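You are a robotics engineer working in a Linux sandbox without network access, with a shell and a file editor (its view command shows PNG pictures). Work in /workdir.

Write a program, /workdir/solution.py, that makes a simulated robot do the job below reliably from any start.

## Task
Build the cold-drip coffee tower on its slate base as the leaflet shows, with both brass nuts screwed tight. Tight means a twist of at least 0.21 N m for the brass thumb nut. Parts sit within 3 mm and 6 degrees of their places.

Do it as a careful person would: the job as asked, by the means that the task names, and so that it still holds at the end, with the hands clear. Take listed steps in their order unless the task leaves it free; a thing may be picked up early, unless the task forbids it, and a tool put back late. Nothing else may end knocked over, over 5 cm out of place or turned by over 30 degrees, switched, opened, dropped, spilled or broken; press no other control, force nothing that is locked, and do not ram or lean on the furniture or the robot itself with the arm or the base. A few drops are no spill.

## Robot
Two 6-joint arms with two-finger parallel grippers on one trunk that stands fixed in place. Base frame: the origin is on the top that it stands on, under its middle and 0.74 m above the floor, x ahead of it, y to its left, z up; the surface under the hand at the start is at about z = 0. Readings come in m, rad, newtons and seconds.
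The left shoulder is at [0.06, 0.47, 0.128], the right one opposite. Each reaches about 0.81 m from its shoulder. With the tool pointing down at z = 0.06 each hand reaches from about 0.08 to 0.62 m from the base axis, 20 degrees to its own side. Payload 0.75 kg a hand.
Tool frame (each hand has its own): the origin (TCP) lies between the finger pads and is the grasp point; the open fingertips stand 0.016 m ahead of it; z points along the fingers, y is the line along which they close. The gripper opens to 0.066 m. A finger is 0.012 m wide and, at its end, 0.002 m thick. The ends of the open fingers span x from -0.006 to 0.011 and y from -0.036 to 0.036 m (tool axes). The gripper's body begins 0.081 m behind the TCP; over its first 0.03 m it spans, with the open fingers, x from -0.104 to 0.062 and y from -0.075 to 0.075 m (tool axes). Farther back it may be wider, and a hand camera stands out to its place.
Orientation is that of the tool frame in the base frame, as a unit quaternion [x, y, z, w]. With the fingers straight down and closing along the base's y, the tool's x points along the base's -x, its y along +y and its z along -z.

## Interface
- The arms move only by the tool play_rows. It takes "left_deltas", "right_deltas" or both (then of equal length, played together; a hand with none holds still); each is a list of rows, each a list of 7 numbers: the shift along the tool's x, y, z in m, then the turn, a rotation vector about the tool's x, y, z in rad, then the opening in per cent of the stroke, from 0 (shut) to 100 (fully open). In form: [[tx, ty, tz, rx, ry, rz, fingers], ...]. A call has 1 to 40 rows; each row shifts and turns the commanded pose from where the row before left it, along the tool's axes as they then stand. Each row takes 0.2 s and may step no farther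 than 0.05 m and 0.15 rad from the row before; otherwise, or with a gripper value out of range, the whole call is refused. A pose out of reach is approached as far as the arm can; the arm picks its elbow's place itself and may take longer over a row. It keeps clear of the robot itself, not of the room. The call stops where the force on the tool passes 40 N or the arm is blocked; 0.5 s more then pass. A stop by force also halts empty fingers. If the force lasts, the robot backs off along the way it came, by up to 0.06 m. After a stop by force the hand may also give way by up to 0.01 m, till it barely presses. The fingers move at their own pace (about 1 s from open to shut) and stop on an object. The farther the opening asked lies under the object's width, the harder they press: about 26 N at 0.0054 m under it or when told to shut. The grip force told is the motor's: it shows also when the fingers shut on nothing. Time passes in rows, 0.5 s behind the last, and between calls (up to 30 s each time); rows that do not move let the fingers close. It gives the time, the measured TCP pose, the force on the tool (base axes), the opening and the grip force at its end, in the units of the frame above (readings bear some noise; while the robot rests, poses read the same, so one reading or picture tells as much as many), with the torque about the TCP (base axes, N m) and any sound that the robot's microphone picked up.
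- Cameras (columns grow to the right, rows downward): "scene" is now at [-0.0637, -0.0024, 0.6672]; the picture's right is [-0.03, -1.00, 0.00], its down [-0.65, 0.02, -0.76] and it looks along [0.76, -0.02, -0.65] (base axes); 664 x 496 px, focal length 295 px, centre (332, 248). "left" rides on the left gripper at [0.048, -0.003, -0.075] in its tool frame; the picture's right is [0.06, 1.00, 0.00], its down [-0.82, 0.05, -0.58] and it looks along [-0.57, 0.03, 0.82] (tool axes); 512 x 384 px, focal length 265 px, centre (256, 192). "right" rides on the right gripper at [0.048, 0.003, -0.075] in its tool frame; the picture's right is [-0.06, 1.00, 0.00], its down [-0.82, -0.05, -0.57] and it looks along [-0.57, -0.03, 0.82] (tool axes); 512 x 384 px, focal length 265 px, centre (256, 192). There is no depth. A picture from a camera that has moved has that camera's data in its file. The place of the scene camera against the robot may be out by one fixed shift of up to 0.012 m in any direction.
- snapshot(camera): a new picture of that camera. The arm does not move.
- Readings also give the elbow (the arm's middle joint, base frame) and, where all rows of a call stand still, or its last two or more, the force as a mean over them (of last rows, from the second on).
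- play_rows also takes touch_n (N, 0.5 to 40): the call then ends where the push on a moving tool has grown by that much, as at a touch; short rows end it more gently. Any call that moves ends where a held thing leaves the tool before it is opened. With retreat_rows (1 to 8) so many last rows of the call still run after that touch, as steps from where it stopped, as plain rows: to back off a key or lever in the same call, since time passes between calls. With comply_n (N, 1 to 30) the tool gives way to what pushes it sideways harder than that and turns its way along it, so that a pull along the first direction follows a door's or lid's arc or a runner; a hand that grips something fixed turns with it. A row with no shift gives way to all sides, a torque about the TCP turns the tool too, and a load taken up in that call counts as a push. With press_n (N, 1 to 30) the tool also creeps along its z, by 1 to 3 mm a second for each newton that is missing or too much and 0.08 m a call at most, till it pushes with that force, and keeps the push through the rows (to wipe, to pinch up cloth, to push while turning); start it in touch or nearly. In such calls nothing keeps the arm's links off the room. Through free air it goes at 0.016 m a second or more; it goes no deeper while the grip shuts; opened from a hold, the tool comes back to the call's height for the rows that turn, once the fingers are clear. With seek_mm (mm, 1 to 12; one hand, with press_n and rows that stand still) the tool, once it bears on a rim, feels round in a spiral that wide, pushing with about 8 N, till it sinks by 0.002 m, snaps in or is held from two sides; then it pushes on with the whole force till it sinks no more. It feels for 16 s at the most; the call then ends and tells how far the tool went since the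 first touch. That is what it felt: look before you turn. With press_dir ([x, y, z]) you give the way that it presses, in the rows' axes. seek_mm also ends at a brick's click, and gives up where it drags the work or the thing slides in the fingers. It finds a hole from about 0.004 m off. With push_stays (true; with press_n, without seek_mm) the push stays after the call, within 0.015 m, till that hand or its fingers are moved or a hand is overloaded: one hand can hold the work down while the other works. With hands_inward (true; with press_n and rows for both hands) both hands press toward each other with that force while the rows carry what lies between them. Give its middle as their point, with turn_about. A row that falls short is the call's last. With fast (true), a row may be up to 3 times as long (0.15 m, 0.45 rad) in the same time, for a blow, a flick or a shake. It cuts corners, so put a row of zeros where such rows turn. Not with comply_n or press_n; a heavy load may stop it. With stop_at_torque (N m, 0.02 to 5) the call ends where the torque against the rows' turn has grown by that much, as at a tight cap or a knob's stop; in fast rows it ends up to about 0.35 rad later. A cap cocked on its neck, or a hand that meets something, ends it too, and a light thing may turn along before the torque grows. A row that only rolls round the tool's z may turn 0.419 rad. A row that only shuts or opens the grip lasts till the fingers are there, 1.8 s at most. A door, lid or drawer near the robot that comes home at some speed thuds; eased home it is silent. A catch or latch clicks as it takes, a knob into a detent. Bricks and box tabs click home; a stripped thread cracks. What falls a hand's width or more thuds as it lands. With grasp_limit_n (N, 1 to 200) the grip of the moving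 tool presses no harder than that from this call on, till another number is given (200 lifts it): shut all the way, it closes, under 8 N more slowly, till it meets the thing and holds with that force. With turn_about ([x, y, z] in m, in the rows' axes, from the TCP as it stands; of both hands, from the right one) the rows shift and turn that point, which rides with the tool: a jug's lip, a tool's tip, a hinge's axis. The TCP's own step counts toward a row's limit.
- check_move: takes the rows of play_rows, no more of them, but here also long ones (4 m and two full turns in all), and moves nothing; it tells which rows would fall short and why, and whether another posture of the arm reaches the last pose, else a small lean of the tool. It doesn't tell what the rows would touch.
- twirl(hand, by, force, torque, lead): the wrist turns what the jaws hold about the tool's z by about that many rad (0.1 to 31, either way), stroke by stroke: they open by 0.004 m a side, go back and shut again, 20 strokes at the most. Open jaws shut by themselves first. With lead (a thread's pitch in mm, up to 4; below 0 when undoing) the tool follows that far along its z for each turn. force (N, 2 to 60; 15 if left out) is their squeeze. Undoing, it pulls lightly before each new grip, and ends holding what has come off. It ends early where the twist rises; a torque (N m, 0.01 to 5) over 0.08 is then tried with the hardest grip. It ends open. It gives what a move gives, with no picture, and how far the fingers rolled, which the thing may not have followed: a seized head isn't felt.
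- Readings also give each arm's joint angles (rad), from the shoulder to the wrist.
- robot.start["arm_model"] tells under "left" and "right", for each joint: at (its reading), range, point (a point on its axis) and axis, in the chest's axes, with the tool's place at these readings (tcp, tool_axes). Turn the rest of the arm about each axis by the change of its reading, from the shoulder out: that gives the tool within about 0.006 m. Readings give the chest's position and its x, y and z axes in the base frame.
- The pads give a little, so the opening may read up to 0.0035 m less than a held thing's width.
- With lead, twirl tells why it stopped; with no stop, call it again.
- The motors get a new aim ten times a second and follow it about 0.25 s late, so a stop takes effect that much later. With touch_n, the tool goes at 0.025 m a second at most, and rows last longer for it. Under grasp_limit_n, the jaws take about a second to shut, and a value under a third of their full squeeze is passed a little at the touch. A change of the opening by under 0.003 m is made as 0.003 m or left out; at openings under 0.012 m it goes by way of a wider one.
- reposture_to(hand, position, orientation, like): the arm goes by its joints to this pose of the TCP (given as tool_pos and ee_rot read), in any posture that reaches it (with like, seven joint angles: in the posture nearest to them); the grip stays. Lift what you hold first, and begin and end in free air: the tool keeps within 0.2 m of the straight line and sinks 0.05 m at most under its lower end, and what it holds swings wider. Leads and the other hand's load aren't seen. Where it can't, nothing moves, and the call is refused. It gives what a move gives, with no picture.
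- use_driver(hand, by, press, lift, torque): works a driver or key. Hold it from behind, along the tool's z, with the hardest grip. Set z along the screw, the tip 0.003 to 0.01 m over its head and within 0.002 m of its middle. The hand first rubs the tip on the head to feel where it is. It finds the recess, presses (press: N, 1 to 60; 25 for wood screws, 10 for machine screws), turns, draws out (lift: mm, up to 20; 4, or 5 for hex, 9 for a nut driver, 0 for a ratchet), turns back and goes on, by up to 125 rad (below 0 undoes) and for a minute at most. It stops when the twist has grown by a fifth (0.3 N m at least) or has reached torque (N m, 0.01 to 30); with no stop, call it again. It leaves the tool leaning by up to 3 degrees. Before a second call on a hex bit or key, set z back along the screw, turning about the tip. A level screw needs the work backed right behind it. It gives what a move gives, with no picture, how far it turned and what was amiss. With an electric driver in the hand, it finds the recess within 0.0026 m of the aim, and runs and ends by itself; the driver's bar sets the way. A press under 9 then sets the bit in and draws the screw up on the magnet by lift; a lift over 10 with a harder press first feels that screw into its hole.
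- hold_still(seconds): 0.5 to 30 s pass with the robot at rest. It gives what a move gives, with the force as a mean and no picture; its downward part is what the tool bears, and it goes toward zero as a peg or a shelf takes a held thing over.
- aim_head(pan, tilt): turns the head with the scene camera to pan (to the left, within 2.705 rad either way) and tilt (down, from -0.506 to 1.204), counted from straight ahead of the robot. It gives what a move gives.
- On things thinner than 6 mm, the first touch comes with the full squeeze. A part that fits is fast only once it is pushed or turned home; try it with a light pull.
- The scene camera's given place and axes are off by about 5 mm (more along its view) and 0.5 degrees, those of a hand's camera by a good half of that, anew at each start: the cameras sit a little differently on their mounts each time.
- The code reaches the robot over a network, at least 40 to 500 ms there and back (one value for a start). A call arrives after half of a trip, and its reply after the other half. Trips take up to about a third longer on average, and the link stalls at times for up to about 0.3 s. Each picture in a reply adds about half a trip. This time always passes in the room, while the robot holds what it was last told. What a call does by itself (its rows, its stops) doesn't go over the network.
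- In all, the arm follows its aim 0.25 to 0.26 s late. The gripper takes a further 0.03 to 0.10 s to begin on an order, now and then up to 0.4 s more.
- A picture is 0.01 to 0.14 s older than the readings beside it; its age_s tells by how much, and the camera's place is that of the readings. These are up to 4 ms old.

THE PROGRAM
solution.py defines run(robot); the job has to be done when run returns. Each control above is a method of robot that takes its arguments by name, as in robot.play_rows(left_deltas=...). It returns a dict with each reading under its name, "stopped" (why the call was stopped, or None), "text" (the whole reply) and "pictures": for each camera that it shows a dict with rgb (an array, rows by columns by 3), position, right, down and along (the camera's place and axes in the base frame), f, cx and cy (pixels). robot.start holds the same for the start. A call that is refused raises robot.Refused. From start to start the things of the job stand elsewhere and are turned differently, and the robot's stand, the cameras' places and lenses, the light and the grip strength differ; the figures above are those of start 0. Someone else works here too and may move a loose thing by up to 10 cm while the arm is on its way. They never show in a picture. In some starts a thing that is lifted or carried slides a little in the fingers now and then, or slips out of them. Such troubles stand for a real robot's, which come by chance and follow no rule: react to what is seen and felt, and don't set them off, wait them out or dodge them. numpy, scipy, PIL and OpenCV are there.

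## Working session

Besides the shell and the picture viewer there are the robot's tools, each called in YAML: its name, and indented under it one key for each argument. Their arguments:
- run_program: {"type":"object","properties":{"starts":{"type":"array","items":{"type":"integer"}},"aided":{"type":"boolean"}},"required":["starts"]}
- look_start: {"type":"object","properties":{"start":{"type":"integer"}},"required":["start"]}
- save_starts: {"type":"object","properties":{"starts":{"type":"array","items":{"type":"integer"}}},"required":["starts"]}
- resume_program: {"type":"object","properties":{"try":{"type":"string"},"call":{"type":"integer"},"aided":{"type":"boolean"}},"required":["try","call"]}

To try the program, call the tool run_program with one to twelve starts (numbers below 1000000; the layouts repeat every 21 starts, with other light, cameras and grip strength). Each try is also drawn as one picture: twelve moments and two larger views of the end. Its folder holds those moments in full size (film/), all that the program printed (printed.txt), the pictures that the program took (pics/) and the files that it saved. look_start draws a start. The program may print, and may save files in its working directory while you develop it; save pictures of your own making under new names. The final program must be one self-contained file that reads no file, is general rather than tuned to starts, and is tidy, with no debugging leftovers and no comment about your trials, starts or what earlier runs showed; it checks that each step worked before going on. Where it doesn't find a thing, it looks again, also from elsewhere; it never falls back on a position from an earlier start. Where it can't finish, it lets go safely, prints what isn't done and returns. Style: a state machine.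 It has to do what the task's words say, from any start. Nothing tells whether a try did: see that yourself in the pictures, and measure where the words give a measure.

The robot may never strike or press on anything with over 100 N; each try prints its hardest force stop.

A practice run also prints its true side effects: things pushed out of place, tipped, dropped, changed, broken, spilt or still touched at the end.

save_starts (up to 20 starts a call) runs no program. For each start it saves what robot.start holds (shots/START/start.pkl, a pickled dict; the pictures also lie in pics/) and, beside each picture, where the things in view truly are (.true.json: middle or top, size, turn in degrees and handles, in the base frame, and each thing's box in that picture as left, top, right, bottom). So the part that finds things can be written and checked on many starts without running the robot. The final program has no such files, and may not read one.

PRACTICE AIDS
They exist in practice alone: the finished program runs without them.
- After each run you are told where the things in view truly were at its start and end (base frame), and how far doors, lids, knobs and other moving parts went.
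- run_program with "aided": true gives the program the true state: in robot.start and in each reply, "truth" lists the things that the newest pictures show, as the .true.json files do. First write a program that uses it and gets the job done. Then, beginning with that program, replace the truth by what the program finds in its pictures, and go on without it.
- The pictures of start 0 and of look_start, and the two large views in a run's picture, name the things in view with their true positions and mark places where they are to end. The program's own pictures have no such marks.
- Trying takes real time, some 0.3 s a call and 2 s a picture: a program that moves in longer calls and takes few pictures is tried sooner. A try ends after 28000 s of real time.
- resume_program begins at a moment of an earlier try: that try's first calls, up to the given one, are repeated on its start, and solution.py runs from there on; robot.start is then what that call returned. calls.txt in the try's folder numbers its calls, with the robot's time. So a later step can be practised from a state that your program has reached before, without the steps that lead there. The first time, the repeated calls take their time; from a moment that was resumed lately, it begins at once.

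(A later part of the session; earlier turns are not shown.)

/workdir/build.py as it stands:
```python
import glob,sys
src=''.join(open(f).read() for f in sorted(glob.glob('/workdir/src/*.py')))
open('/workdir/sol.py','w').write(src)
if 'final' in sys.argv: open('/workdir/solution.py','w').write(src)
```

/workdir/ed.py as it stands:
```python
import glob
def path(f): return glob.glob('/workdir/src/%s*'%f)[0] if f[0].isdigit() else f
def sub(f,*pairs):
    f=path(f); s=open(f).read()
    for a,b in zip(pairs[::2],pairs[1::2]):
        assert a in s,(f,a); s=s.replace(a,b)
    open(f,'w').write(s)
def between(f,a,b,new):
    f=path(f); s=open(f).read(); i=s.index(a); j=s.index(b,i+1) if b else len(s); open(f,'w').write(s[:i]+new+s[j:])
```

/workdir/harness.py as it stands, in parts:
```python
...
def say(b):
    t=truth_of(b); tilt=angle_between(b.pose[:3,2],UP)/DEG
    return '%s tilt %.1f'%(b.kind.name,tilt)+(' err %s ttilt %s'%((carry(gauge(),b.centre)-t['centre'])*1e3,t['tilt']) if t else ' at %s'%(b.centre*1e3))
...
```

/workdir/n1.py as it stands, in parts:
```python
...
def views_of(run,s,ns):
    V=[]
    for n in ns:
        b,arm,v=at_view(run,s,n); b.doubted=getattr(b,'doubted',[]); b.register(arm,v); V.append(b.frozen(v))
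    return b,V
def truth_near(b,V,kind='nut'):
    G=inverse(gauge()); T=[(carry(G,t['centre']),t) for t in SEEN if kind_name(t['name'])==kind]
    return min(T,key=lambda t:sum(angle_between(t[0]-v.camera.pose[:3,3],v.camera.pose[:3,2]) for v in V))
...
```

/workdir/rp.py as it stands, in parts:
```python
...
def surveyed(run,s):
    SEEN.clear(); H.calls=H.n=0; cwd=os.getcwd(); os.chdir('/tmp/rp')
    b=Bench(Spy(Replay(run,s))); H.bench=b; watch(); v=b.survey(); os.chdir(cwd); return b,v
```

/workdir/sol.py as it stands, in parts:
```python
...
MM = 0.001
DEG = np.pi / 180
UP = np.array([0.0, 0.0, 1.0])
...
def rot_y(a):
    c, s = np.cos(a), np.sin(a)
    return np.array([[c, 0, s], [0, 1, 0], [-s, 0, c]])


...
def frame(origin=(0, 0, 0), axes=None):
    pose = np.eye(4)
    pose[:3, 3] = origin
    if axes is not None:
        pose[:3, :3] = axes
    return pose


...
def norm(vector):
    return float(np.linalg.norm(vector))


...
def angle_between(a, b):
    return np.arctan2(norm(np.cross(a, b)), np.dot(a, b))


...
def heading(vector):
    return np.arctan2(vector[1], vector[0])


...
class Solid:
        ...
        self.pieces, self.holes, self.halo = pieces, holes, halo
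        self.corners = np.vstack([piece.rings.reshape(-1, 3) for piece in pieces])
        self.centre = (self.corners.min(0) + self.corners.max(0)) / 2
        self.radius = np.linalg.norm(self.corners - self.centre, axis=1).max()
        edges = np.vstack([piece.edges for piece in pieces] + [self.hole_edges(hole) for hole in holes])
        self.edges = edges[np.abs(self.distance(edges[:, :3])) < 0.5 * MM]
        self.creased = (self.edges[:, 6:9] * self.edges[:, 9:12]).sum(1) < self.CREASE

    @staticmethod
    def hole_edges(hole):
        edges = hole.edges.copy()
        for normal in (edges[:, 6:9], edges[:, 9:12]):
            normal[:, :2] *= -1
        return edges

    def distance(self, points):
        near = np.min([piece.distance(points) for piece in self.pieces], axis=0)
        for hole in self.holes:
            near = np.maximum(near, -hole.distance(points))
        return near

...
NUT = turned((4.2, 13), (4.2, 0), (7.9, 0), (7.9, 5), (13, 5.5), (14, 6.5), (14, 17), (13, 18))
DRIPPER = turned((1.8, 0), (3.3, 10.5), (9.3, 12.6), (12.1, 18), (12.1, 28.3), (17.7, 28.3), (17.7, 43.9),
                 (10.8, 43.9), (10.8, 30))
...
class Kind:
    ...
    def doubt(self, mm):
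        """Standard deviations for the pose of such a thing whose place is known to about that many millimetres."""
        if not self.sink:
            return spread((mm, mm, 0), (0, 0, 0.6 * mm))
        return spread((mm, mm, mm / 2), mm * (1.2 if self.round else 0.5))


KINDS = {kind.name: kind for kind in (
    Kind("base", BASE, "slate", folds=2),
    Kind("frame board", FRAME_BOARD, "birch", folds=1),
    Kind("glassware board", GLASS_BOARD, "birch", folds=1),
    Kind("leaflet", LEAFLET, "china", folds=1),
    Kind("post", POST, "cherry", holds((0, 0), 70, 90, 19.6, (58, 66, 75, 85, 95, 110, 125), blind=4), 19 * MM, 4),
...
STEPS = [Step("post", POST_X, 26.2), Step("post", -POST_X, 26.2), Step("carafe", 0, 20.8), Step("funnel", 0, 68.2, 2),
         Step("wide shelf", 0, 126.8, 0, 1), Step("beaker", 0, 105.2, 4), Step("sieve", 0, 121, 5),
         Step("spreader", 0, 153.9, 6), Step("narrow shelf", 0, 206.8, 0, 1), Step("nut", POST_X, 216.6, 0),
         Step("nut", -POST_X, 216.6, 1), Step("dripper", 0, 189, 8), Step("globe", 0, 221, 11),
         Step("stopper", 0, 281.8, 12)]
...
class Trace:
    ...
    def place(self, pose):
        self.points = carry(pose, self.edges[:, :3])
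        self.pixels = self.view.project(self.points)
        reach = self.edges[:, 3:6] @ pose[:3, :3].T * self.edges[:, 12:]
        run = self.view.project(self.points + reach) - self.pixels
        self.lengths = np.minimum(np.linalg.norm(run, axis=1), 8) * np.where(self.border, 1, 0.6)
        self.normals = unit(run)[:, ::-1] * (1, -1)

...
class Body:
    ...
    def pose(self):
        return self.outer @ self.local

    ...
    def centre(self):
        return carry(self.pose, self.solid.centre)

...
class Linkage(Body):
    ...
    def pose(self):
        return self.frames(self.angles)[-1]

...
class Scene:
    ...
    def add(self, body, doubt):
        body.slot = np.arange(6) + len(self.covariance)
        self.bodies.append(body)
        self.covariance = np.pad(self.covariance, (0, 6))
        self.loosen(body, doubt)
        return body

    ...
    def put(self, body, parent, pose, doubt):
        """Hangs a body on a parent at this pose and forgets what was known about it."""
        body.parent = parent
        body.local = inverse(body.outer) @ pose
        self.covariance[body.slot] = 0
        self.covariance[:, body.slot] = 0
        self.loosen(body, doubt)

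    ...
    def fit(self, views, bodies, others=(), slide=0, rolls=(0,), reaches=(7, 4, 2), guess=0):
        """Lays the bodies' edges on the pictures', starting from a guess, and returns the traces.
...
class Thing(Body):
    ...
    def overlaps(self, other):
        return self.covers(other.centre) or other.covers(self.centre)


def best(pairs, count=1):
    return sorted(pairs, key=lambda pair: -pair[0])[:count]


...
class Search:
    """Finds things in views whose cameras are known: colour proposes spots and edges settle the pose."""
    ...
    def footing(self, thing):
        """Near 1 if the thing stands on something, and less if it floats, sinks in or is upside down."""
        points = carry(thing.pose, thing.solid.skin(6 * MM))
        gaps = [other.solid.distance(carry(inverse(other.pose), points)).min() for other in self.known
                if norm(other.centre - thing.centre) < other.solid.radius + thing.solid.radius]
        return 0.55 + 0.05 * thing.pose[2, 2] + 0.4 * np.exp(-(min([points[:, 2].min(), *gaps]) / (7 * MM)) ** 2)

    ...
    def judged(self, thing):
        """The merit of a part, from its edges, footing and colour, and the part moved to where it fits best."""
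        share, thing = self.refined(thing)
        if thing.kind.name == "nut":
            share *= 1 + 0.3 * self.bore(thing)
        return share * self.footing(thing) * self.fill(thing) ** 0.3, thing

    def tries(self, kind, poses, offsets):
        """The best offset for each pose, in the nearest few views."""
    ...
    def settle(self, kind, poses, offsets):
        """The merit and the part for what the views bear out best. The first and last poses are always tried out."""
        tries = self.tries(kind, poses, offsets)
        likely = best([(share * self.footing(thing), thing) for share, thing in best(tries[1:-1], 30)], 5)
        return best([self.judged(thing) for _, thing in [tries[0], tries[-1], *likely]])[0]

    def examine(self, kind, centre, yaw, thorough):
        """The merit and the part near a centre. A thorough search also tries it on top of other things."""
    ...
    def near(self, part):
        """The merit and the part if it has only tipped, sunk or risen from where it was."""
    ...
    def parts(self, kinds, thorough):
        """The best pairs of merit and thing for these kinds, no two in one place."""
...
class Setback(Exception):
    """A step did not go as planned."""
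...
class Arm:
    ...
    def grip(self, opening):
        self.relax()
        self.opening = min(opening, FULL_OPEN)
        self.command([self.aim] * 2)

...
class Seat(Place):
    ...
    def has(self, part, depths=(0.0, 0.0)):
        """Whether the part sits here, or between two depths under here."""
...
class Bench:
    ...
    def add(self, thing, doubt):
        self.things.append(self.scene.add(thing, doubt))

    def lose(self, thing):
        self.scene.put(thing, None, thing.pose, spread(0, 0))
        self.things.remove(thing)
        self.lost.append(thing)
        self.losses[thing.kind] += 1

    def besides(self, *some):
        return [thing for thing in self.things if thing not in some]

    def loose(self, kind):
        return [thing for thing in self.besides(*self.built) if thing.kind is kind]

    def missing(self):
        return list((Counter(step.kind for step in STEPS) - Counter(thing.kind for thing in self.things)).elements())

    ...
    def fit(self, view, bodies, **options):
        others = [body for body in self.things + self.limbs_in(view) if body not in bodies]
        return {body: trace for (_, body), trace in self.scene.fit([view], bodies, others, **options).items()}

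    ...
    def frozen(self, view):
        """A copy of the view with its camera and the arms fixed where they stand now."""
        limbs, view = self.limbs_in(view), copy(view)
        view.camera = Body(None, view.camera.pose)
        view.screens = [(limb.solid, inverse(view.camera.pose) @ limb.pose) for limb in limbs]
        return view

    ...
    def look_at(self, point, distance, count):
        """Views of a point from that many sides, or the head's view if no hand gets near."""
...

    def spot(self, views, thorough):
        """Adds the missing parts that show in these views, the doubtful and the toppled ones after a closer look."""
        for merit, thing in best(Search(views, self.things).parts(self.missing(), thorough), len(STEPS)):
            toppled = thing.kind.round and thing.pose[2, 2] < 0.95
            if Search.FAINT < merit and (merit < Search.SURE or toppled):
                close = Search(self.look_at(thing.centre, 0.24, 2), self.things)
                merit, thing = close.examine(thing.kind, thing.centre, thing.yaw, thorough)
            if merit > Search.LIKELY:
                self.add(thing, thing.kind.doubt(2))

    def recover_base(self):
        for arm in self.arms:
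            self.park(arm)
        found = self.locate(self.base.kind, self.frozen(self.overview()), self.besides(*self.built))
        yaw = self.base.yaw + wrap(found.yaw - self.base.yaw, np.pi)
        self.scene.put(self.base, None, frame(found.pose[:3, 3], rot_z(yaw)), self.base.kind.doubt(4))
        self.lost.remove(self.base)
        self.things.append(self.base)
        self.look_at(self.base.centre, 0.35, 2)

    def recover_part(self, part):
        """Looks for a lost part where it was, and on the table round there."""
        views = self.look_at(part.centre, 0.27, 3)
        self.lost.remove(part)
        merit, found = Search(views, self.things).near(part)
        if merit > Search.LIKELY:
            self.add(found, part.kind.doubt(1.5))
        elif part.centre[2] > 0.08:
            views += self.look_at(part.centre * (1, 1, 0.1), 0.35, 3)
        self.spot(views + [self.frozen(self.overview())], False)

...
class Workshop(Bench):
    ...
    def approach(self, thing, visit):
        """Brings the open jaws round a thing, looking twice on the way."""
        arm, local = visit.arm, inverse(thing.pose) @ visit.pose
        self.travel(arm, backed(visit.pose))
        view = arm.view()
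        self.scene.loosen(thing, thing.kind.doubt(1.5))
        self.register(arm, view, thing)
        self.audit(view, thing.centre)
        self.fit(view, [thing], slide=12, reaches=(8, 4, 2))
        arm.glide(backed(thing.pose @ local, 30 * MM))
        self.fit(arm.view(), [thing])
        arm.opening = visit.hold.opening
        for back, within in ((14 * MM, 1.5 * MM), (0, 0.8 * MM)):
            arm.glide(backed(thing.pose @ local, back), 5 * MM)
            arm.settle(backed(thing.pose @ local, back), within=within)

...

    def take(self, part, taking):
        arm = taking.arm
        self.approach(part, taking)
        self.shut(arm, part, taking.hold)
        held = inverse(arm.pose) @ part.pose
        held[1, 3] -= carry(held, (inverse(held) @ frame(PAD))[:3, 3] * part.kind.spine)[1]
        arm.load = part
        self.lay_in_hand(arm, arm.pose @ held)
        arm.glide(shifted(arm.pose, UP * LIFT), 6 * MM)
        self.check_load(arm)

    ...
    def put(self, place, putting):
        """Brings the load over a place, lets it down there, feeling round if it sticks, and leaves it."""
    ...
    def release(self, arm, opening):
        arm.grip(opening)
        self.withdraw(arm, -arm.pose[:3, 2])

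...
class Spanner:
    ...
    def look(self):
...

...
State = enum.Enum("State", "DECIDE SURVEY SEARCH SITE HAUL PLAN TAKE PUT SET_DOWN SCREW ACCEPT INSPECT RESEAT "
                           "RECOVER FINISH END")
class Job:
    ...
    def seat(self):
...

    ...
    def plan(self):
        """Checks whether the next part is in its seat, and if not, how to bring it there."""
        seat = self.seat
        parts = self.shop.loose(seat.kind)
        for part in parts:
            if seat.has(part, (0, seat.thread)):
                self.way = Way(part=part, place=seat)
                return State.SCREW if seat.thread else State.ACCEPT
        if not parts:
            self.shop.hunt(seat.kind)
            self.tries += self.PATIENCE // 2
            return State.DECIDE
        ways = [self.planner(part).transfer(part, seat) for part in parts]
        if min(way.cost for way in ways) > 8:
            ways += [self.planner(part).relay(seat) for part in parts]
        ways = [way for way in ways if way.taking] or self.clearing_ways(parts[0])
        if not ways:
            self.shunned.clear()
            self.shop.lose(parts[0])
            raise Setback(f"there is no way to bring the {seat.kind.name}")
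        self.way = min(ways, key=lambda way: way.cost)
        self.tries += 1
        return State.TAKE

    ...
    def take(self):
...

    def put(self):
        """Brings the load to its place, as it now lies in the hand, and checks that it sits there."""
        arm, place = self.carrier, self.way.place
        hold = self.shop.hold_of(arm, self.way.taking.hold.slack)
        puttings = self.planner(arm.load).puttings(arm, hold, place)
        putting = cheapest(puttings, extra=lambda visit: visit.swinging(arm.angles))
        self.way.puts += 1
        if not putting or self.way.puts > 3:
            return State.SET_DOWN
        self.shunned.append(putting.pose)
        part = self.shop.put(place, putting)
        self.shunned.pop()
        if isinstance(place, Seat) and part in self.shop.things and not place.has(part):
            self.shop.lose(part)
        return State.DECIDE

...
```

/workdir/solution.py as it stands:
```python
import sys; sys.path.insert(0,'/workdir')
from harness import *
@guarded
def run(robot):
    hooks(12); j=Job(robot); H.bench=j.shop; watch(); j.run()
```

```bash
cd /workdir; export OMP_NUM_THREADS=1; cat > /tmp/e5.py <<'E'
from ed import *
between('50','    def spot(','    def recover_base','''    def study(self, part, thorough):
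        """The merit and the part after close looks. It counts for the part if these agree with the far ones."""
        search = Search(self.look_at(part.centre, 0.24, 4 if part.kind.name == "nut" else 2), self.things)
        merit, found = search.examine(part.kind, part.centre, part.yaw, thorough)
        return merit + 0.08 * (norm(found.centre - part.centre) < 5 * MM), found

    def spot(self, views, thorough):
        """Adds the missing parts that show in these views, the doubtful and the toppled ones after a closer look."""
        for merit, part in best(Search(views, self.things).parts(self.missing(), thorough), len(STEPS)):
            toppled = part.kind.round and part.pose[2, 2] < 0.95
            if Search.FAINT < merit and (merit < Search.SURE or toppled):
                merit, part = self.study(part, thorough)
            alike = [thing for thing in self.things if thing.kind.colours == part.kind.colours]
            if merit > Search.LIKELY and not any(part.overlaps(thing) for thing in alike):
                self.add(part, part.kind.doubt(2))

''')
sub('50','''        merit, found = Search(views, self.things).near(part)
''','''        search = Search(views, self.things)
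        merit, found = search.near(part)
        if part.kind.round and part.centre[2] < 0.03:
            merit, found = best([(merit, found), search.examine(part.kind, part.centre, 0, False)])[0]
''')
sub('60','''        self.fit(view, [thing], slide=12, reaches=(8, 4, 2))
''','''        self.fit(view, [thing], slide=12, reaches=(8, 4, 2))
        if thing.kind.name == "nut":
            self.check_ends(view, thing)
''','''    @staticmethod
    def shut(arm, thing, hold):
        arm.grip(0)
        if not -5 * MM < arm.width - hold.width < 2 * MM:
''','''    def check_ends(self, view, nut):
        """From afar a nut looks much the same end for end. A near view settles which way round it lies."""
        search = Search([self.frozen(view)], self.besides(nut))
        merit, reverse = search.judged(Thing(nut.kind, nut.pose @ NUT_REVERSED))
        if merit > search.judged(nut)[0] + 0.05:
            self.scene.put(nut, None, reverse.pose, nut.kind.doubt(1.5))
            raise Setback("the nut lies the other way round")

    @staticmethod
    def shut(arm, thing, hold):
        arm.grip(0)
        if not -5 * MM < arm.width - hold.width < 2 * MM:
''')
sub('25','DRIPPER =','NUT_REVERSED = frame(UP * 23.5 * MM, rot_y(np.pi))\nDRIPPER =')
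E
python3 /tmp/e5.py; python3 build.py; grep -h "jaws missed" -B3 -A12 runs/03[4-7]*/log.txt runs/057*/log.txt | grep -E "jaws missed|WAY|grip 0.0" | cut -c1-120 | tr -s ' '; grep -h "missed" runs/036*/printed.txt; cat > n6.py <<'E'
from n2 import *
K=KINDS['nut']
for run,s,ns in [(57,53,(114,115,116)),(57,53,(118,119)),(57,53,(114,115,118,119)),(57,53,(19,20)),(34,60,(17,18)),(31,39,(19,20)),(35,32,(17,18)),(34,23,(17,18)),(57,53,(17,18))]:
    b,V=views_of(run,s,ns); c,t=truth_near(b,V); S=Search(V,[x for x in b.things if norm(x.centre-c)>.02])
    print(run,s,ns,t['tilt'],t['yaw'],*['%.2f(%d,%d,%.0f)'%(m,angle_between(x.pose[:3,2],UP)/DEG,heading(x.pose[:,2])/DEG,norm(x.centre-c)*1e3) for m,x in [S.examine(K,c+d*MM,y,False) for d,y in((np.r_[0,0,0],0),(np.r_[4,2,0],1),(np.r_[-2,5,0],2))]])
E
python3 n6.py
```

```text
 474 grip 0.0 -> 17.8 force 33.0
 474 PRINT TAKE: the jaws missed the nut
 478 WAY nut tilt 12.5 err [ 3.9 -0.2 -3.4] ttilt 90 left 4.5 1.7 b 55 l 44 r0 q3 1.54 q4 1.00 q5 0.90 Seat
 489 grip 0.0 -> 17.8 force 33.1
 489 PRINT TAKE: the jaws missed the nut
 493 WAY nut tilt 11.9 err [ 4. 1.7 -3.1] ttilt 90 left 3.6 1.6 b -81 l 30 r0 q3 1.19 q4 -0.52 q5 1.20 Seat
 569 grip 0.0 -> 0.0 force 23.7
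 569 PRINT SCREW: the jaws missed the nut
 570 grip 0.0 -> 0.0 force 23.0
 631 grip 0.0 -> 35.2 force 33.5
 631 PRINT TAKE: the jaws missed the nut
 635 WAY nut tilt 14.8 err [46.5 18.7 30.3] ttilt 0 left 4.4 3.4 b 124 l 27 r1 q3 1.69 q4 0.38 q5 1.36 Seat
 647 grip 0.0 -> 34.8 force 32.6
 647 PRINT TAKE: the jaws missed the nut
 650 WAY nut tilt 14.9 err [45.9 15.9 31.5] ttilt 0 left 3.8 2.7 b-121 l 50 r1 q3 1.50 q4 -0.49 q5 1.69 Seat
 659 grip 0.0 -> 35.9 force 32.9
 659 PRINT TAKE: the jaws missed the nut
TAKE: the jaws missed the carafe
TAKE: the jaws missed the carafe
TAKE: the jaws missed the carafe
TAKE: the jaws missed the carafe
TAKE: the jaws missed the sieve
TAKE: the jaws missed the sieve
TAKE: the jaws missed the sieve
TAKE: the jaws missed the sieve
TAKE: the jaws missed the sieve
TAKE: the jaws missed the sieve
57 53 (114, 115, 116) 90 -131.0 0.45(89,-41,2) 0.45(89,-41,2) 0.45(89,-41,2)
57 53 (118, 119) 90 -131.0 0.42(41,109,6) 0.40(22,144,5) 0.43(87,139,5)
57 53 (114, 115, 118, 119) 90 -131.0 0.45(88,-41,1) 0.45(88,-40,2) 0.45(88,-41,1)
57 53 (19, 20) 90 -81.0 0.53(85,8,1) 0.44(91,-172,6) 0.53(85,8,1)
34 60 (17, 18) 88 95.0 0.64(89,5,0) 0.64(88,6,0) 0.64(88,6,0)
31 39 (19, 20) 88 95.0 0.54(86,6,1) 0.43(36,-176,4) 0.54(86,6,1)
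35 32 (17, 18) 90 -81.0 0.61(89,6,1) 0.62(89,6,1) 0.62(89,6,1)
34 23 (17, 18) 90 162.0 0.62(90,72,1) 0.61(90,72,1) 0.61(90,72,1)
57 53 (17, 18) 0 46.0 0.40(3,129,1) 0.40(1,87,1) 0.40(3,131,1)
```

```bash
cd /workdir; export OMP_NUM_THREADS=1; cat > /tmp/e6.py <<'E'
from ed import *
sub('38','''        likely = best([(share * self.footing(thing), thing) for share, thing in best(tries[1:-1], 30)], 5)
''','''        likely = [(share * self.footing(thing), thing) for share, thing in best(tries[1:-1], 30)]
        likely = best(likely, 5 if len(self.views) > 4 else 20)
''')
between('60','''    @staticmethod
    def shut(''','    def take(','''    def shut(self, arm, thing, hold):
        """Shuts the jaws on a thing. If they miss it, they back off, and a loose thing is to be found anew."""
        arm.grip(0)
        if not -5 * MM < arm.width - hold.width < 2 * MM:
            self.release(arm, hold.opening)
            if thing not in self.built:
                self.lose(thing)
            raise Setback(f"the jaws missed the {thing.kind.name}")

''')
sub('70','self.tries += self.PATIENCE // 2\n','self.tries += 1 if self.shop.loose(seat.kind) else 8\n',
'''        if isinstance(place, Seat) and part in self.shop.things and not place.has(part):
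            self.shop.lose(part)
''','''        if isinstance(place, Seat) and part in self.shop.things:
            if place.has(part):
                return State.PLAN
            self.shop.lose(part)
''')
E
python3 /tmp/e6.py; python3 build.py; time python3 n6.py; cat mock.py
```

```text
57 53 (114, 115, 116) 90 -131.0 0.45(89,-41,2) 0.45(89,-41,2) 0.45(89,-41,2)
57 53 (118, 119) 90 -131.0 0.46(88,-42,1) 0.46(88,-43,1) 0.46(85,-41,1)
57 53 (114, 115, 118, 119) 90 -131.0 0.45(87,-40,2) 0.45(88,-40,2) 0.46(87,-40,1)
57 53 (19, 20) 90 -81.0 0.54(84,6,1) 0.53(84,6,1) 0.53(83,6,1)
34 60 (17, 18) 88 95.0 0.64(89,5,0) 0.64(88,6,0) 0.64(89,5,0)
31 39 (19, 20) 88 95.0 0.54(88,5,1) 0.54(88,5,1) 0.54(86,6,1)
35 32 (17, 18) 90 -81.0 0.61(89,6,1) 0.62(89,6,1) 0.62(89,6,1)
34 23 (17, 18) 90 162.0 0.62(90,73,1) 0.62(88,73,1) 0.61(90,72,1)
57 53 (17, 18) 0 46.0 0.40(3,129,1) 0.40(1,87,1) 0.40(3,131,1)
# logic dry run with mocked perception: python3 mock.py "[layouts]" [verbose]
import sys,time,traceback
import sol
from aid import *
np.set_printoptions(precision=2,suppress=True,linewidth=200)
V='v' in sys.argv
class Dry:
    class Refused(Exception): pass
    def __init__(s,st):
        s.start=st; s.r={k:v for k,v in st.items() if k!='pictures'}; s.r['text']=''; s.rows=s.calls=0; s.turned=0
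        s.q={h:np.delete(s.r[h+'_joint angles'],2)*JOINT_SIGNS[h] for h in SHOULDERS}
    def play_rows(s,**k):
        s.calls+=1
        for i,h in enumerate(SHOULDERS):
            arm=s.job.shop.arms[i]
            for row in k.get(h+'_deltas',[]):
                assert norm(row[:3])<=.05 and norm(row[3:6])<=.15 and 0<=row[6]<=100; s.rows+=1
                s.q[h]=joint_angles(link_frames(s.q[h])[-1]@frame(row[:3],turn(row[3:6]))); s.r[h+'_gripper_width']=max(row[6]*.00066,getattr(arm,'w',0)*(row[6]==0))
                if 'stop_at_torque' in k: s.turned+=norm(row[3:6])
            s.r[h+'_force']=[0,0,10]; s.r[h+'_wrist_torque']=[0,0,.17+.28*(s.turned>37 and 'stop_at_torque' in k)]
            s.r[h+'_joint angles']=np.insert(s.q[h]*JOINT_SIGNS[h],2,0); s.r[h+'_tool_pos']=link_frames(s.q[h])[-1][:3,3]+SHOULDERS[h]
        return {**s.r,'pictures':{},'stopped':'torque' if s.turned>38 and 'stop_at_torque' in k else None}
class T: support=.8; length=500
def out(*a): print(*a,end='\n' if V else ' ',flush=True)
def mock(s):
    def survey(b):
        b.things=[b.scene.add(Thing(KINDS[n],p),spread(1,1)) for n,p in pickle.load(open(f'worlds/{s}.pkl','rb'))]; b.base=b.things[1]
        for a in b.arms: b.park(a)
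        if 'site' not in sys.argv: b.base.local=pickle.load(open('worlds/site%d.pkl'%s,'rb')); b.robot.job.sited=True
    Bench.survey=survey
Bench.spot=Bench.observe=Bench.audit=lambda *a:None
Bench.fit=lambda b,view,bodies,**k:{x:T for x in bodies}
Arm.view=lambda a:None
Arm.lead=lambda s,a,c:np.random.randn(6)*.001
Workshop.slipped=lambda s,arm,v:arm.load.pose
def shut(arm,thing,hold): arm.w=hold.width-.0008; arm.grip(0)
Workshop.shut=staticmethod(shut)
def lower(arm,goal,height,sink): arm.glide(goal,3*MM); return 0
Workshop.lower=staticmethod(lower)
def tow(pose,pts):
    pts=np.array(pts)*(1,1,0); end=np.sign(carry(inverse(pose),pts[0])[0]); axle=carry(pose,-end*PIVOT); c=[]
    for p in pts: c.append(frame(p,rot_z(heading(end*(p-axle))))@frame(-end*SOCKET)); axle=carry(c[-1],-end*PIVOT)
    return c
def recover_base(b):
    for a in b.arms: b.park(a)
    b.base.local=nudged(tow(b.base.pose,b.course)[-1],np.random.randn(6)*spread((3,3,0),(0,0,1.5))); b.lost.remove(b.base); b.things.append(b.base); out('leg')
Bench.recover_base=recover_base
def wrap_(cls,name,after=None,before=None):
    f=getattr(cls,name)
    def g(s,*a,**k):
        if before: before(s,*a,**k)
        r=f(s,*a,**k)
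        if after: after(s,r,*a,**k)
        return r
    setattr(cls,name,g)
def bt(j):
    w=j.way; out('%s%s:%s%.1f'%(w.part.kind.name[:3],'' if isinstance(w.place,Seat) else '>REST',w.taking.arm.side[0],w.cost),*([desc(w.taking),w.place.centre] if V else []))
wrap_(Job,'take',before=bt); wrap_(Workshop,'drag',before=lambda s,v,c:setattr(s,'course',c))
if 'look' in sys.argv: wrap_(Bench,'post_lookout',lambda s,r,a,p:out('[%s]'%(r and '%.1f %.1f %d'%(unit(r.camera.pose[:3,3]-p)@a.pose[:3,1],unit(r.camera.pose[:3,3]-p)[2],1e3*s.room(r).gaps(r.angles).min()))))
if V: wrap_(Workshop,'put',before=lambda s,p,v:out('     put',desc(v)))
wrap_(Spanner,'screw_home',before=lambda s:setattr(s.shop.robot,'turned',0))
_bs=sol.best_stroke
def bs(*a):
    r=_bs(*a)
    if a[0][0].robot.job.sited: out('(%s%d)'%(r[1] and r[1].arm.side[0],r[0]/DEG))
    return r
sol.best_stroke=bs
sol.print=lambda m:'in place.' in m or out('<'+m[:70]+'>')
if __name__=='__main__':
  for s in eval(sys.argv[1]):
    mock(s); rb=Dry(pickle.load(open(f'shots/{s}/start.pkl','rb'))); rb.job=j=Job(rb); t=time.time(); out(s)
    try: j.run()
    except Exception: traceback.print_exc()
    print('base',j.shop.base.pose[:2,3],round(j.shop.base.yaw/DEG),'sim %ds cpu %ds'%(rb.rows*.2+rb.calls*.8,time.time()-t),flush=True)
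real	0m48.781s
user	0m47.228s
sys	0m0.262s
```

```bash
cd /workdir; export OMP_NUM_THREADS=1; cat > sv2.py <<'E'
from rp import *
for run,s in eval(sys.argv[1]):
    t=time.time(); b,V=surveyed(run,s); R=Search(V,b.things).parts(b.missing(),False)
    print(run,s,len(R),'%ds'%(time.time()-t),*['%.2f %s;'%(m,say(x)) for m,x in R if x.kind.name in('nut','dripper') or m<.45],flush=True)
E
(python3 sv2.py "[(57,53),(57,75),(57,41),(57,58)]" > /tmp/o1 2>&1 & python3 mock.py "[2,11,18,12,13]" > /tmp/o2 2>&1; wait); cat /tmp/o1 /tmp/o2 | tr -s ' '; python3 /tmp/unused.py; awk 'length>120' sol.py
```

```text
57 53 14 111s 0.64 dripper tilt 3.5 err [-0.1 0. -1. ] ttilt 0; 0.39 beaker tilt 77.8 err [-0.1 0.7 -1.1] ttilt 79; 0.43 nut tilt 39.9 err [ 4.9 0.6 -2.2] ttilt 90; 0.41 nut tilt 18.8 err [ 0.8 -0.7 0. ] ttilt 0;
57 75 14 78s 0.53 dripper tilt 178.2 err [0. 1.1 0.6] ttilt 180; 0.53 nut tilt 5.6 err [-0.2 0.9 -0.1] ttilt 0; 0.42 sieve tilt 15.7 err [ 0.1 1.6 -0.1] ttilt 17; 0.52 nut tilt 3.1 err [ 0.1 0.2 -0.8] ttilt 0;
57 41 14 90s 0.66 dripper tilt 1.4 err [ 0.1 1. -1.6] ttilt 0; 0.55 nut tilt 10.1 err [-0. 2. -0.2] ttilt 0; 0.54 nut tilt 3.0 err [-0.4 -0.2 -1.4] ttilt 0; 0.25 sieve tilt 9.9 err [ 20.2 -900.6 -10. ] ttilt 0;
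57 58 14 111s 0.48 dripper tilt 89.0 err [-0.7 0.2 1.6] ttilt 90; 0.53 nut tilt 5.9 err [0.1 0.7 0.2] ttilt 0; 0.51 nut tilt 3.6 err [-0.4 0.3 -0.7] ttilt 8; 0.45 spreader tilt 22.0 err [-0.7 -0.5 0.2] ttilt 22;
2 pos:r5.6 pos:r4.8 car:r5.9 fun:l6.2 wid:r5.4 bea:l5.1 sie:l4.5 spr:l3.2 nar:r3.3 nut:l4.6 Traceback (most recent call last):
 File "/workdir/mock.py", line 72, in <module>
 try: j.run()
 ~~~~~^^
 File "/workdir/sol.py", line 2360, in run
 state = getattr(self, state.name.lower())()
 File "/workdir/mock.py", line 52, in g
 r=f(s,*a,**k)
 File "/workdir/sol.py", line 2468, in take
 self.shop.take(self.way.part, self.way.taking)
 ~~~~~~~~~~~~~~^^^^^^^^^^^^^^^^^^^^^^^^^^^^^^^^
 File "/workdir/sol.py", line 2058, in take
 self.approach(part, taking)
 ~~~~~~~~~~~~~^^^^^^^^^^^^^^
 File "/workdir/sol.py", line 2031, in approach
 self.check_ends(view, thing)
 ~~~~~~~~~~~~~~~^^^^^^^^^^^^^
 File "/workdir/sol.py", line 2041, in check_ends
 search = Search([self.frozen(view)], self.besides(nut))
 ~~~~~~~~~~~^^^^^^
 File "/workdir/sol.py", line 1838, in frozen
 limbs, view = self.limbs_in(view), copy(view)
 ~~~~~~~~~~~~~^^^^^^
 File "/workdir/sol.py", line 1797, in limbs_in
 return [limb for arm in self.arms for limb in arm.limbs() if limb is not view.camera.parent]
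 ^^^^^^^^^^^
AttributeError: 'NoneType' object has no attribute 'camera'
base [ 0.41 -0.09] 32 sim 442s cpu 15s
11 pos:r5.2 pos:r4.9 car:l3.8 fun:l5.0 wid:r3.8 bea:l4.3 sie:l3.1 spr:l2.5 nar:r3.6 nut:l2.9 Traceback (most recent call last):
 File "/workdir/mock.py", line 72, in <module>
 try: j.run()
 ~~~~~^^
 File "/workdir/sol.py", line 2360, in run
 state = getattr(self, state.name.lower())()
 File "/workdir/mock.py", line 52, in g
 r=f(s,*a,**k)
 File "/workdir/sol.py", line 2468, in take
 self.shop.take(self.way.part, self.way.taking)
 ~~~~~~~~~~~~~~^^^^^^^^^^^^^^^^^^^^^^^^^^^^^^^^
 File "/workdir/sol.py", line 2058, in take
 self.approach(part, taking)
 ~~~~~~~~~~~~~^^^^^^^^^^^^^^
 File "/workdir/sol.py", line 2031, in approach
 self.check_ends(view, thing)
 ~~~~~~~~~~~~~~~^^^^^^^^^^^^^
 File "/workdir/sol.py", line 2041, in check_ends
 search = Search([self.frozen(view)], self.besides(nut))
 ~~~~~~~~~~~^^^^^^
 File "/workdir/sol.py", line 1838, in frozen
 limbs, view = self.limbs_in(view), copy(view)
 ~~~~~~~~~~~~~^^^^^^
 File "/workdir/sol.py", line 1797, in limbs_in
 return [limb for arm in self.arms for limb in arm.limbs() if limb is not view.camera.parent]
 ^^^^^^^^^^^
AttributeError: 'NoneType' object has no attribute 'camera'
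base [ 0.41 -0. ] 11 sim 433s cpu 17s
18 pos:r4.7 pos:r5.9 car:l4.4 fun:l5.6 wid:r4.3 bea:l3.4 sie:l3.0 spr:l2.9 nar:r3.7 nut:l2.1 Traceback (most recent call last):
 File "/workdir/mock.py", line 72, in <module>
 try: j.run()
 ~~~~~^^
 File "/workdir/sol.py", line 2360, in run
 state = getattr(self, state.name.lower())()
 File "/workdir/mock.py", line 52, in g
 r=f(s,*a,**k)
 File "/workdir/sol.py", line 2468, in take
 self.shop.take(self.way.part, self.way.taking)
 ~~~~~~~~~~~~~~^^^^^^^^^^^^^^^^^^^^^^^^^^^^^^^^
 File "/workdir/sol.py", line 2058, in take
 self.approach(part, taking)
 ~~~~~~~~~~~~~^^^^^^^^^^^^^^
 File "/workdir/sol.py", line 2031, in approach
 self.check_ends(view, thing)
 ~~~~~~~~~~~~~~~^^^^^^^^^^^^^
 File "/workdir/sol.py", line 2041, in check_ends
 search = Search([self.frozen(view)], self.besides(nut))
 ~~~~~~~~~~~^^^^^^
 File "/workdir/sol.py", line 1838, in frozen
 limbs, view = self.limbs_in(view), copy(view)
 ~~~~~~~~~~~~~^^^^^^
 File "/workdir/sol.py", line 1797, in limbs_in
 return [limb for arm in self.arms for limb in arm.limbs() if limb is not view.camera.parent]
 ^^^^^^^^^^^
AttributeError: 'NoneType' object has no attribute 'camera'
base [0.41 0. ] 11 sim 426s cpu 15s
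12 pos:r7.5 pos:r7.5 car:l4.4 fun:l5.5 wid:r3.6 bea:l3.3 sie:l2.3 spr:l4.9 nar:r3.8 nut:l2.9 Traceback (most recent call last):
 File "/workdir/mock.py", line 72, in <module>
 try: j.run()
 ~~~~~^^
 File "/workdir/sol.py", line 2360, in run
 state = getattr(self, state.name.lower())()
 File "/workdir/mock.py", line 52, in g
 r=f(s,*a,**k)
 File "/workdir/sol.py", line 2468, in take
 self.shop.take(self.way.part, self.way.taking)
 ~~~~~~~~~~~~~~^^^^^^^^^^^^^^^^^^^^^^^^^^^^^^^^
 File "/workdir/sol.py", line 2058, in take
 self.approach(part, taking)
 ~~~~~~~~~~~~~^^^^^^^^^^^^^^
 File "/workdir/sol.py", line 2031, in approach
 self.check_ends(view, thing)
 ~~~~~~~~~~~~~~~^^^^^^^^^^^^^
 File "/workdir/sol.py", line 2041, in check_ends
 search = Search([self.frozen(view)], self.besides(nut))
 ~~~~~~~~~~~^^^^^^
 File "/workdir/sol.py", line 1838, in frozen
 limbs, view = self.limbs_in(view), copy(view)
 ~~~~~~~~~~~~~^^^^^^
 File "/workdir/sol.py", line 1797, in limbs_in
 return [limb for arm in self.arms for limb in arm.limbs() if limb is not view.camera.parent]
 ^^^^^^^^^^^
AttributeError: 'NoneType' object has no attribute 'camera'
base [0.44 0.05] 88 sim 441s cpu 18s
13 pos:r5.9 pos:r5.0 car:l4.3 fun:l5.4 wid:r3.6 bea:l5.3 sie:l3.1 spr:l2.7 nar:r4.0 nut:l4.1 Traceback (most recent call last):
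 File "/workdir/mock.py", line 72, in <module>
 try: j.run()
 ~~~~~^^
 File "/workdir/sol.py", line 2360, in run
 state = getattr(self, state.name.lower())()
 File "/workdir/mock.py", line 52, in g
 r=f(s,*a,**k)
 File "/workdir/sol.py", line 2468, in take
 self.shop.take(self.way.part, self.way.taking)
 ~~~~~~~~~~~~~~^^^^^^^^^^^^^^^^^^^^^^^^^^^^^^^^
 File "/workdir/sol.py", line 2058, in take
 self.approach(part, taking)
 ~~~~~~~~~~~~~^^^^^^^^^^^^^^
 File "/workdir/sol.py", line 2031, in approach
 self.check_ends(view, thing)
 ~~~~~~~~~~~~~~~^^^^^^^^^^^^^
 File "/workdir/sol.py", line 2041, in check_ends
 search = Search([self.frozen(view)], self.besides(nut))
 ~~~~~~~~~~~^^^^^^
 File "/workdir/sol.py", line 1838, in frozen
 limbs, view = self.limbs_in(view), copy(view)
 ~~~~~~~~~~~~~^^^^^^
 File "/workdir/sol.py", line 1797, in limbs_in
 return [limb for arm in self.arms for limb in arm.limbs() if limb is not view.camera.parent]
 ^^^^^^^^^^^
AttributeError: 'NoneType' object has no attribute 'camera'
base [0.45 0. ] 11 sim 423s cpu 17s
def decide
def plan
def set_down
def screw
def accept
def inspect
def recover
def finish
attr set()
glob set()
meth {'recover', 'finish', 'inspect', 'haul', 'plan', 'decide', 'accept', 'search', 'set_down', 'screw', 'site'}
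func set()
```

```bash
cd /workdir; export OMP_NUM_THREADS=1; sed -i 's/^Bench.spot=Bench.observe/Workshop.check_ends=Bench.spot=Bench.observe/; s/traceback.print_exc()/print(traceback.format_exc()[-300:])/' mock.py; grep -hE "(found|examined).*sieve" runs/057_start41/log.txt | tr -s ' '; grep -E "(found|examined).*sieve" runs/03[457]*/log.txt runs/057_start{51,53,58,59,61,73,85}/log.txt | sed -E 's/runs.//; s/.log.txt://; s/sieve tilt//; s/err.*//' | tr -s ' ' | awk '$4<0.5' | tr '\n' ';'; (python3 mock.py "[2,11,18]" > /tmp/o1 2>&1 & python3 mock.py "[12,13]" site > /tmp/o2 2>&1; wait); cat /tmp/o1 /tmp/o2
```

```text
 27 found 0.25 sieve tilt 9.9 err [ 20.2 -900.6 -10. ] ttilt 0 11
 27 found 0.27 sieve tilt 76.4 err [ -16.3 -639. 4.2] ttilt 0 11
 36 found 0.28 sieve tilt 6.2 err [ 172.2 -557.8 -9.8] ttilt 0 4
 36 found 0.65 sieve tilt 0.8 err [0.4 0.8 0.1] ttilt 0 4
034_start25 27 found 0.45 1.7 ;035_start36 27 found 0.31 18.9 ;035_start36 37 examined 0.25 138.1 ;035_start36 37 found 0.31 18.9 ;035_start36 41 examined 0.25 39.5 ;035_start54 27 found 0.37 15.5 ;035_start54 53 examined 0.49 17.1 ;057_start61 28 found 0.18 97.8 ;2 pos:r5.6 pos:r4.8 car:r5.9 fun:l6.2 wid:r5.4 bea:l5.1 sie:l4.5 spr:l3.2 nar:r3.3 nut:l4.6 (r114) nut:l4.8 (r140) dri:l4.0 glo:l2.4 sto:l4.6 <The tower is built.> base [ 0.41 -0.09] 32 sim 1552s cpu 20s
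11 pos:r5.2 pos:r4.9 car:l3.8 fun:l5.0 wid:r3.8 bea:l4.3 sie:l3.1 spr:l2.5 nar:r3.6 nut:l2.9 (l96) nut:l4.8 (r140) dri:l2.5 glo:l1.9 sto:l2.4 <The tower is built.> base [ 0.41 -0.  ] 11 sim 1506s cpu 23s
18 pos:r4.7 pos:r5.9 car:l4.4 fun:l5.6 wid:r4.3 bea:l3.4 sie:l3.0 spr:l2.9 nar:r3.7 nut:l2.1 (l96) nut>REST:l8.4 nut:l1.9 (l126) glo>REST:l2.4 dri:l4.3 glo:l1.5 sto:l2.9 <The tower is built.> base [0.41 0.  ] 11 sim 1606s cpu 35s
12 leg pos:r7.4 pos:r7.5 car:l4.5 fun:l5.5 wid:r3.6 bea:l3.3 sie:l2.3 spr:l4.8 nar:r3.8 nut:l2.9 (l140) nut:l3.7 (r108) dri>REST:l7.6 dri:l4.6 glo:l1.6 sto:l2.3 <The tower is built.> base [0.44 0.04] 90 sim 1603s cpu 90s
13 leg leg pos:r5.9 pos:r5.0 car:l4.2 fun:l5.4 wid:r3.8 bea:l5.3 sie:l3.1 spr:l2.7 nar:r4.3 nut:l4.1 (l78) nut:l5.4 (r120) dri:l2.5 glo:l1.9 sto:l2.7 <The tower is built.> base [0.45 0.  ] 10 sim 1654s cpu 68s
```

```bash
cd /workdir; python3 build.py final; cp solution.py /tmp/solution_v2.py; wc solution.py; head -20 solution.py; ls runs/036_start52; sed -n 1,6p runs/036_start52/calls.txt | cut -c1-300
```

```text
  2555  14837 124222 solution.py
"""Builds the cold-drip coffee tower on its slate base, in the leaflet's order.

Models of the parts are fitted to the edges in the pictures; the same fits calibrate the arms and their cameras.
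The base is first drawn to where the arms can reach the tower's top. Each part is then taken, looked at in the hand,
let down into its seat by feel and checked there, and each nut is turned till it bears the full twist.
The state machine that does so is the class Job at the end of this file.
"""
import enum
from collections import Counter, deque
from copy import copy
from dataclasses import dataclass
from functools import cache, cached_property
from itertools import islice, product, takewhile

import cv2
import numpy as np
from scipy.spatial import ConvexHull
from scipy.spatial.distance import cdist
from scipy.spatial.transform import Rotation

calls.txt
film
film.png
pics
printed.txt
solution.py
1 1.2 s aim_head
2 1.4 s snapshot
3 5.7 s play_rows
4 8.6 s play_rows
5 8.7 s snapshot
6 22.1 s play_rows
```

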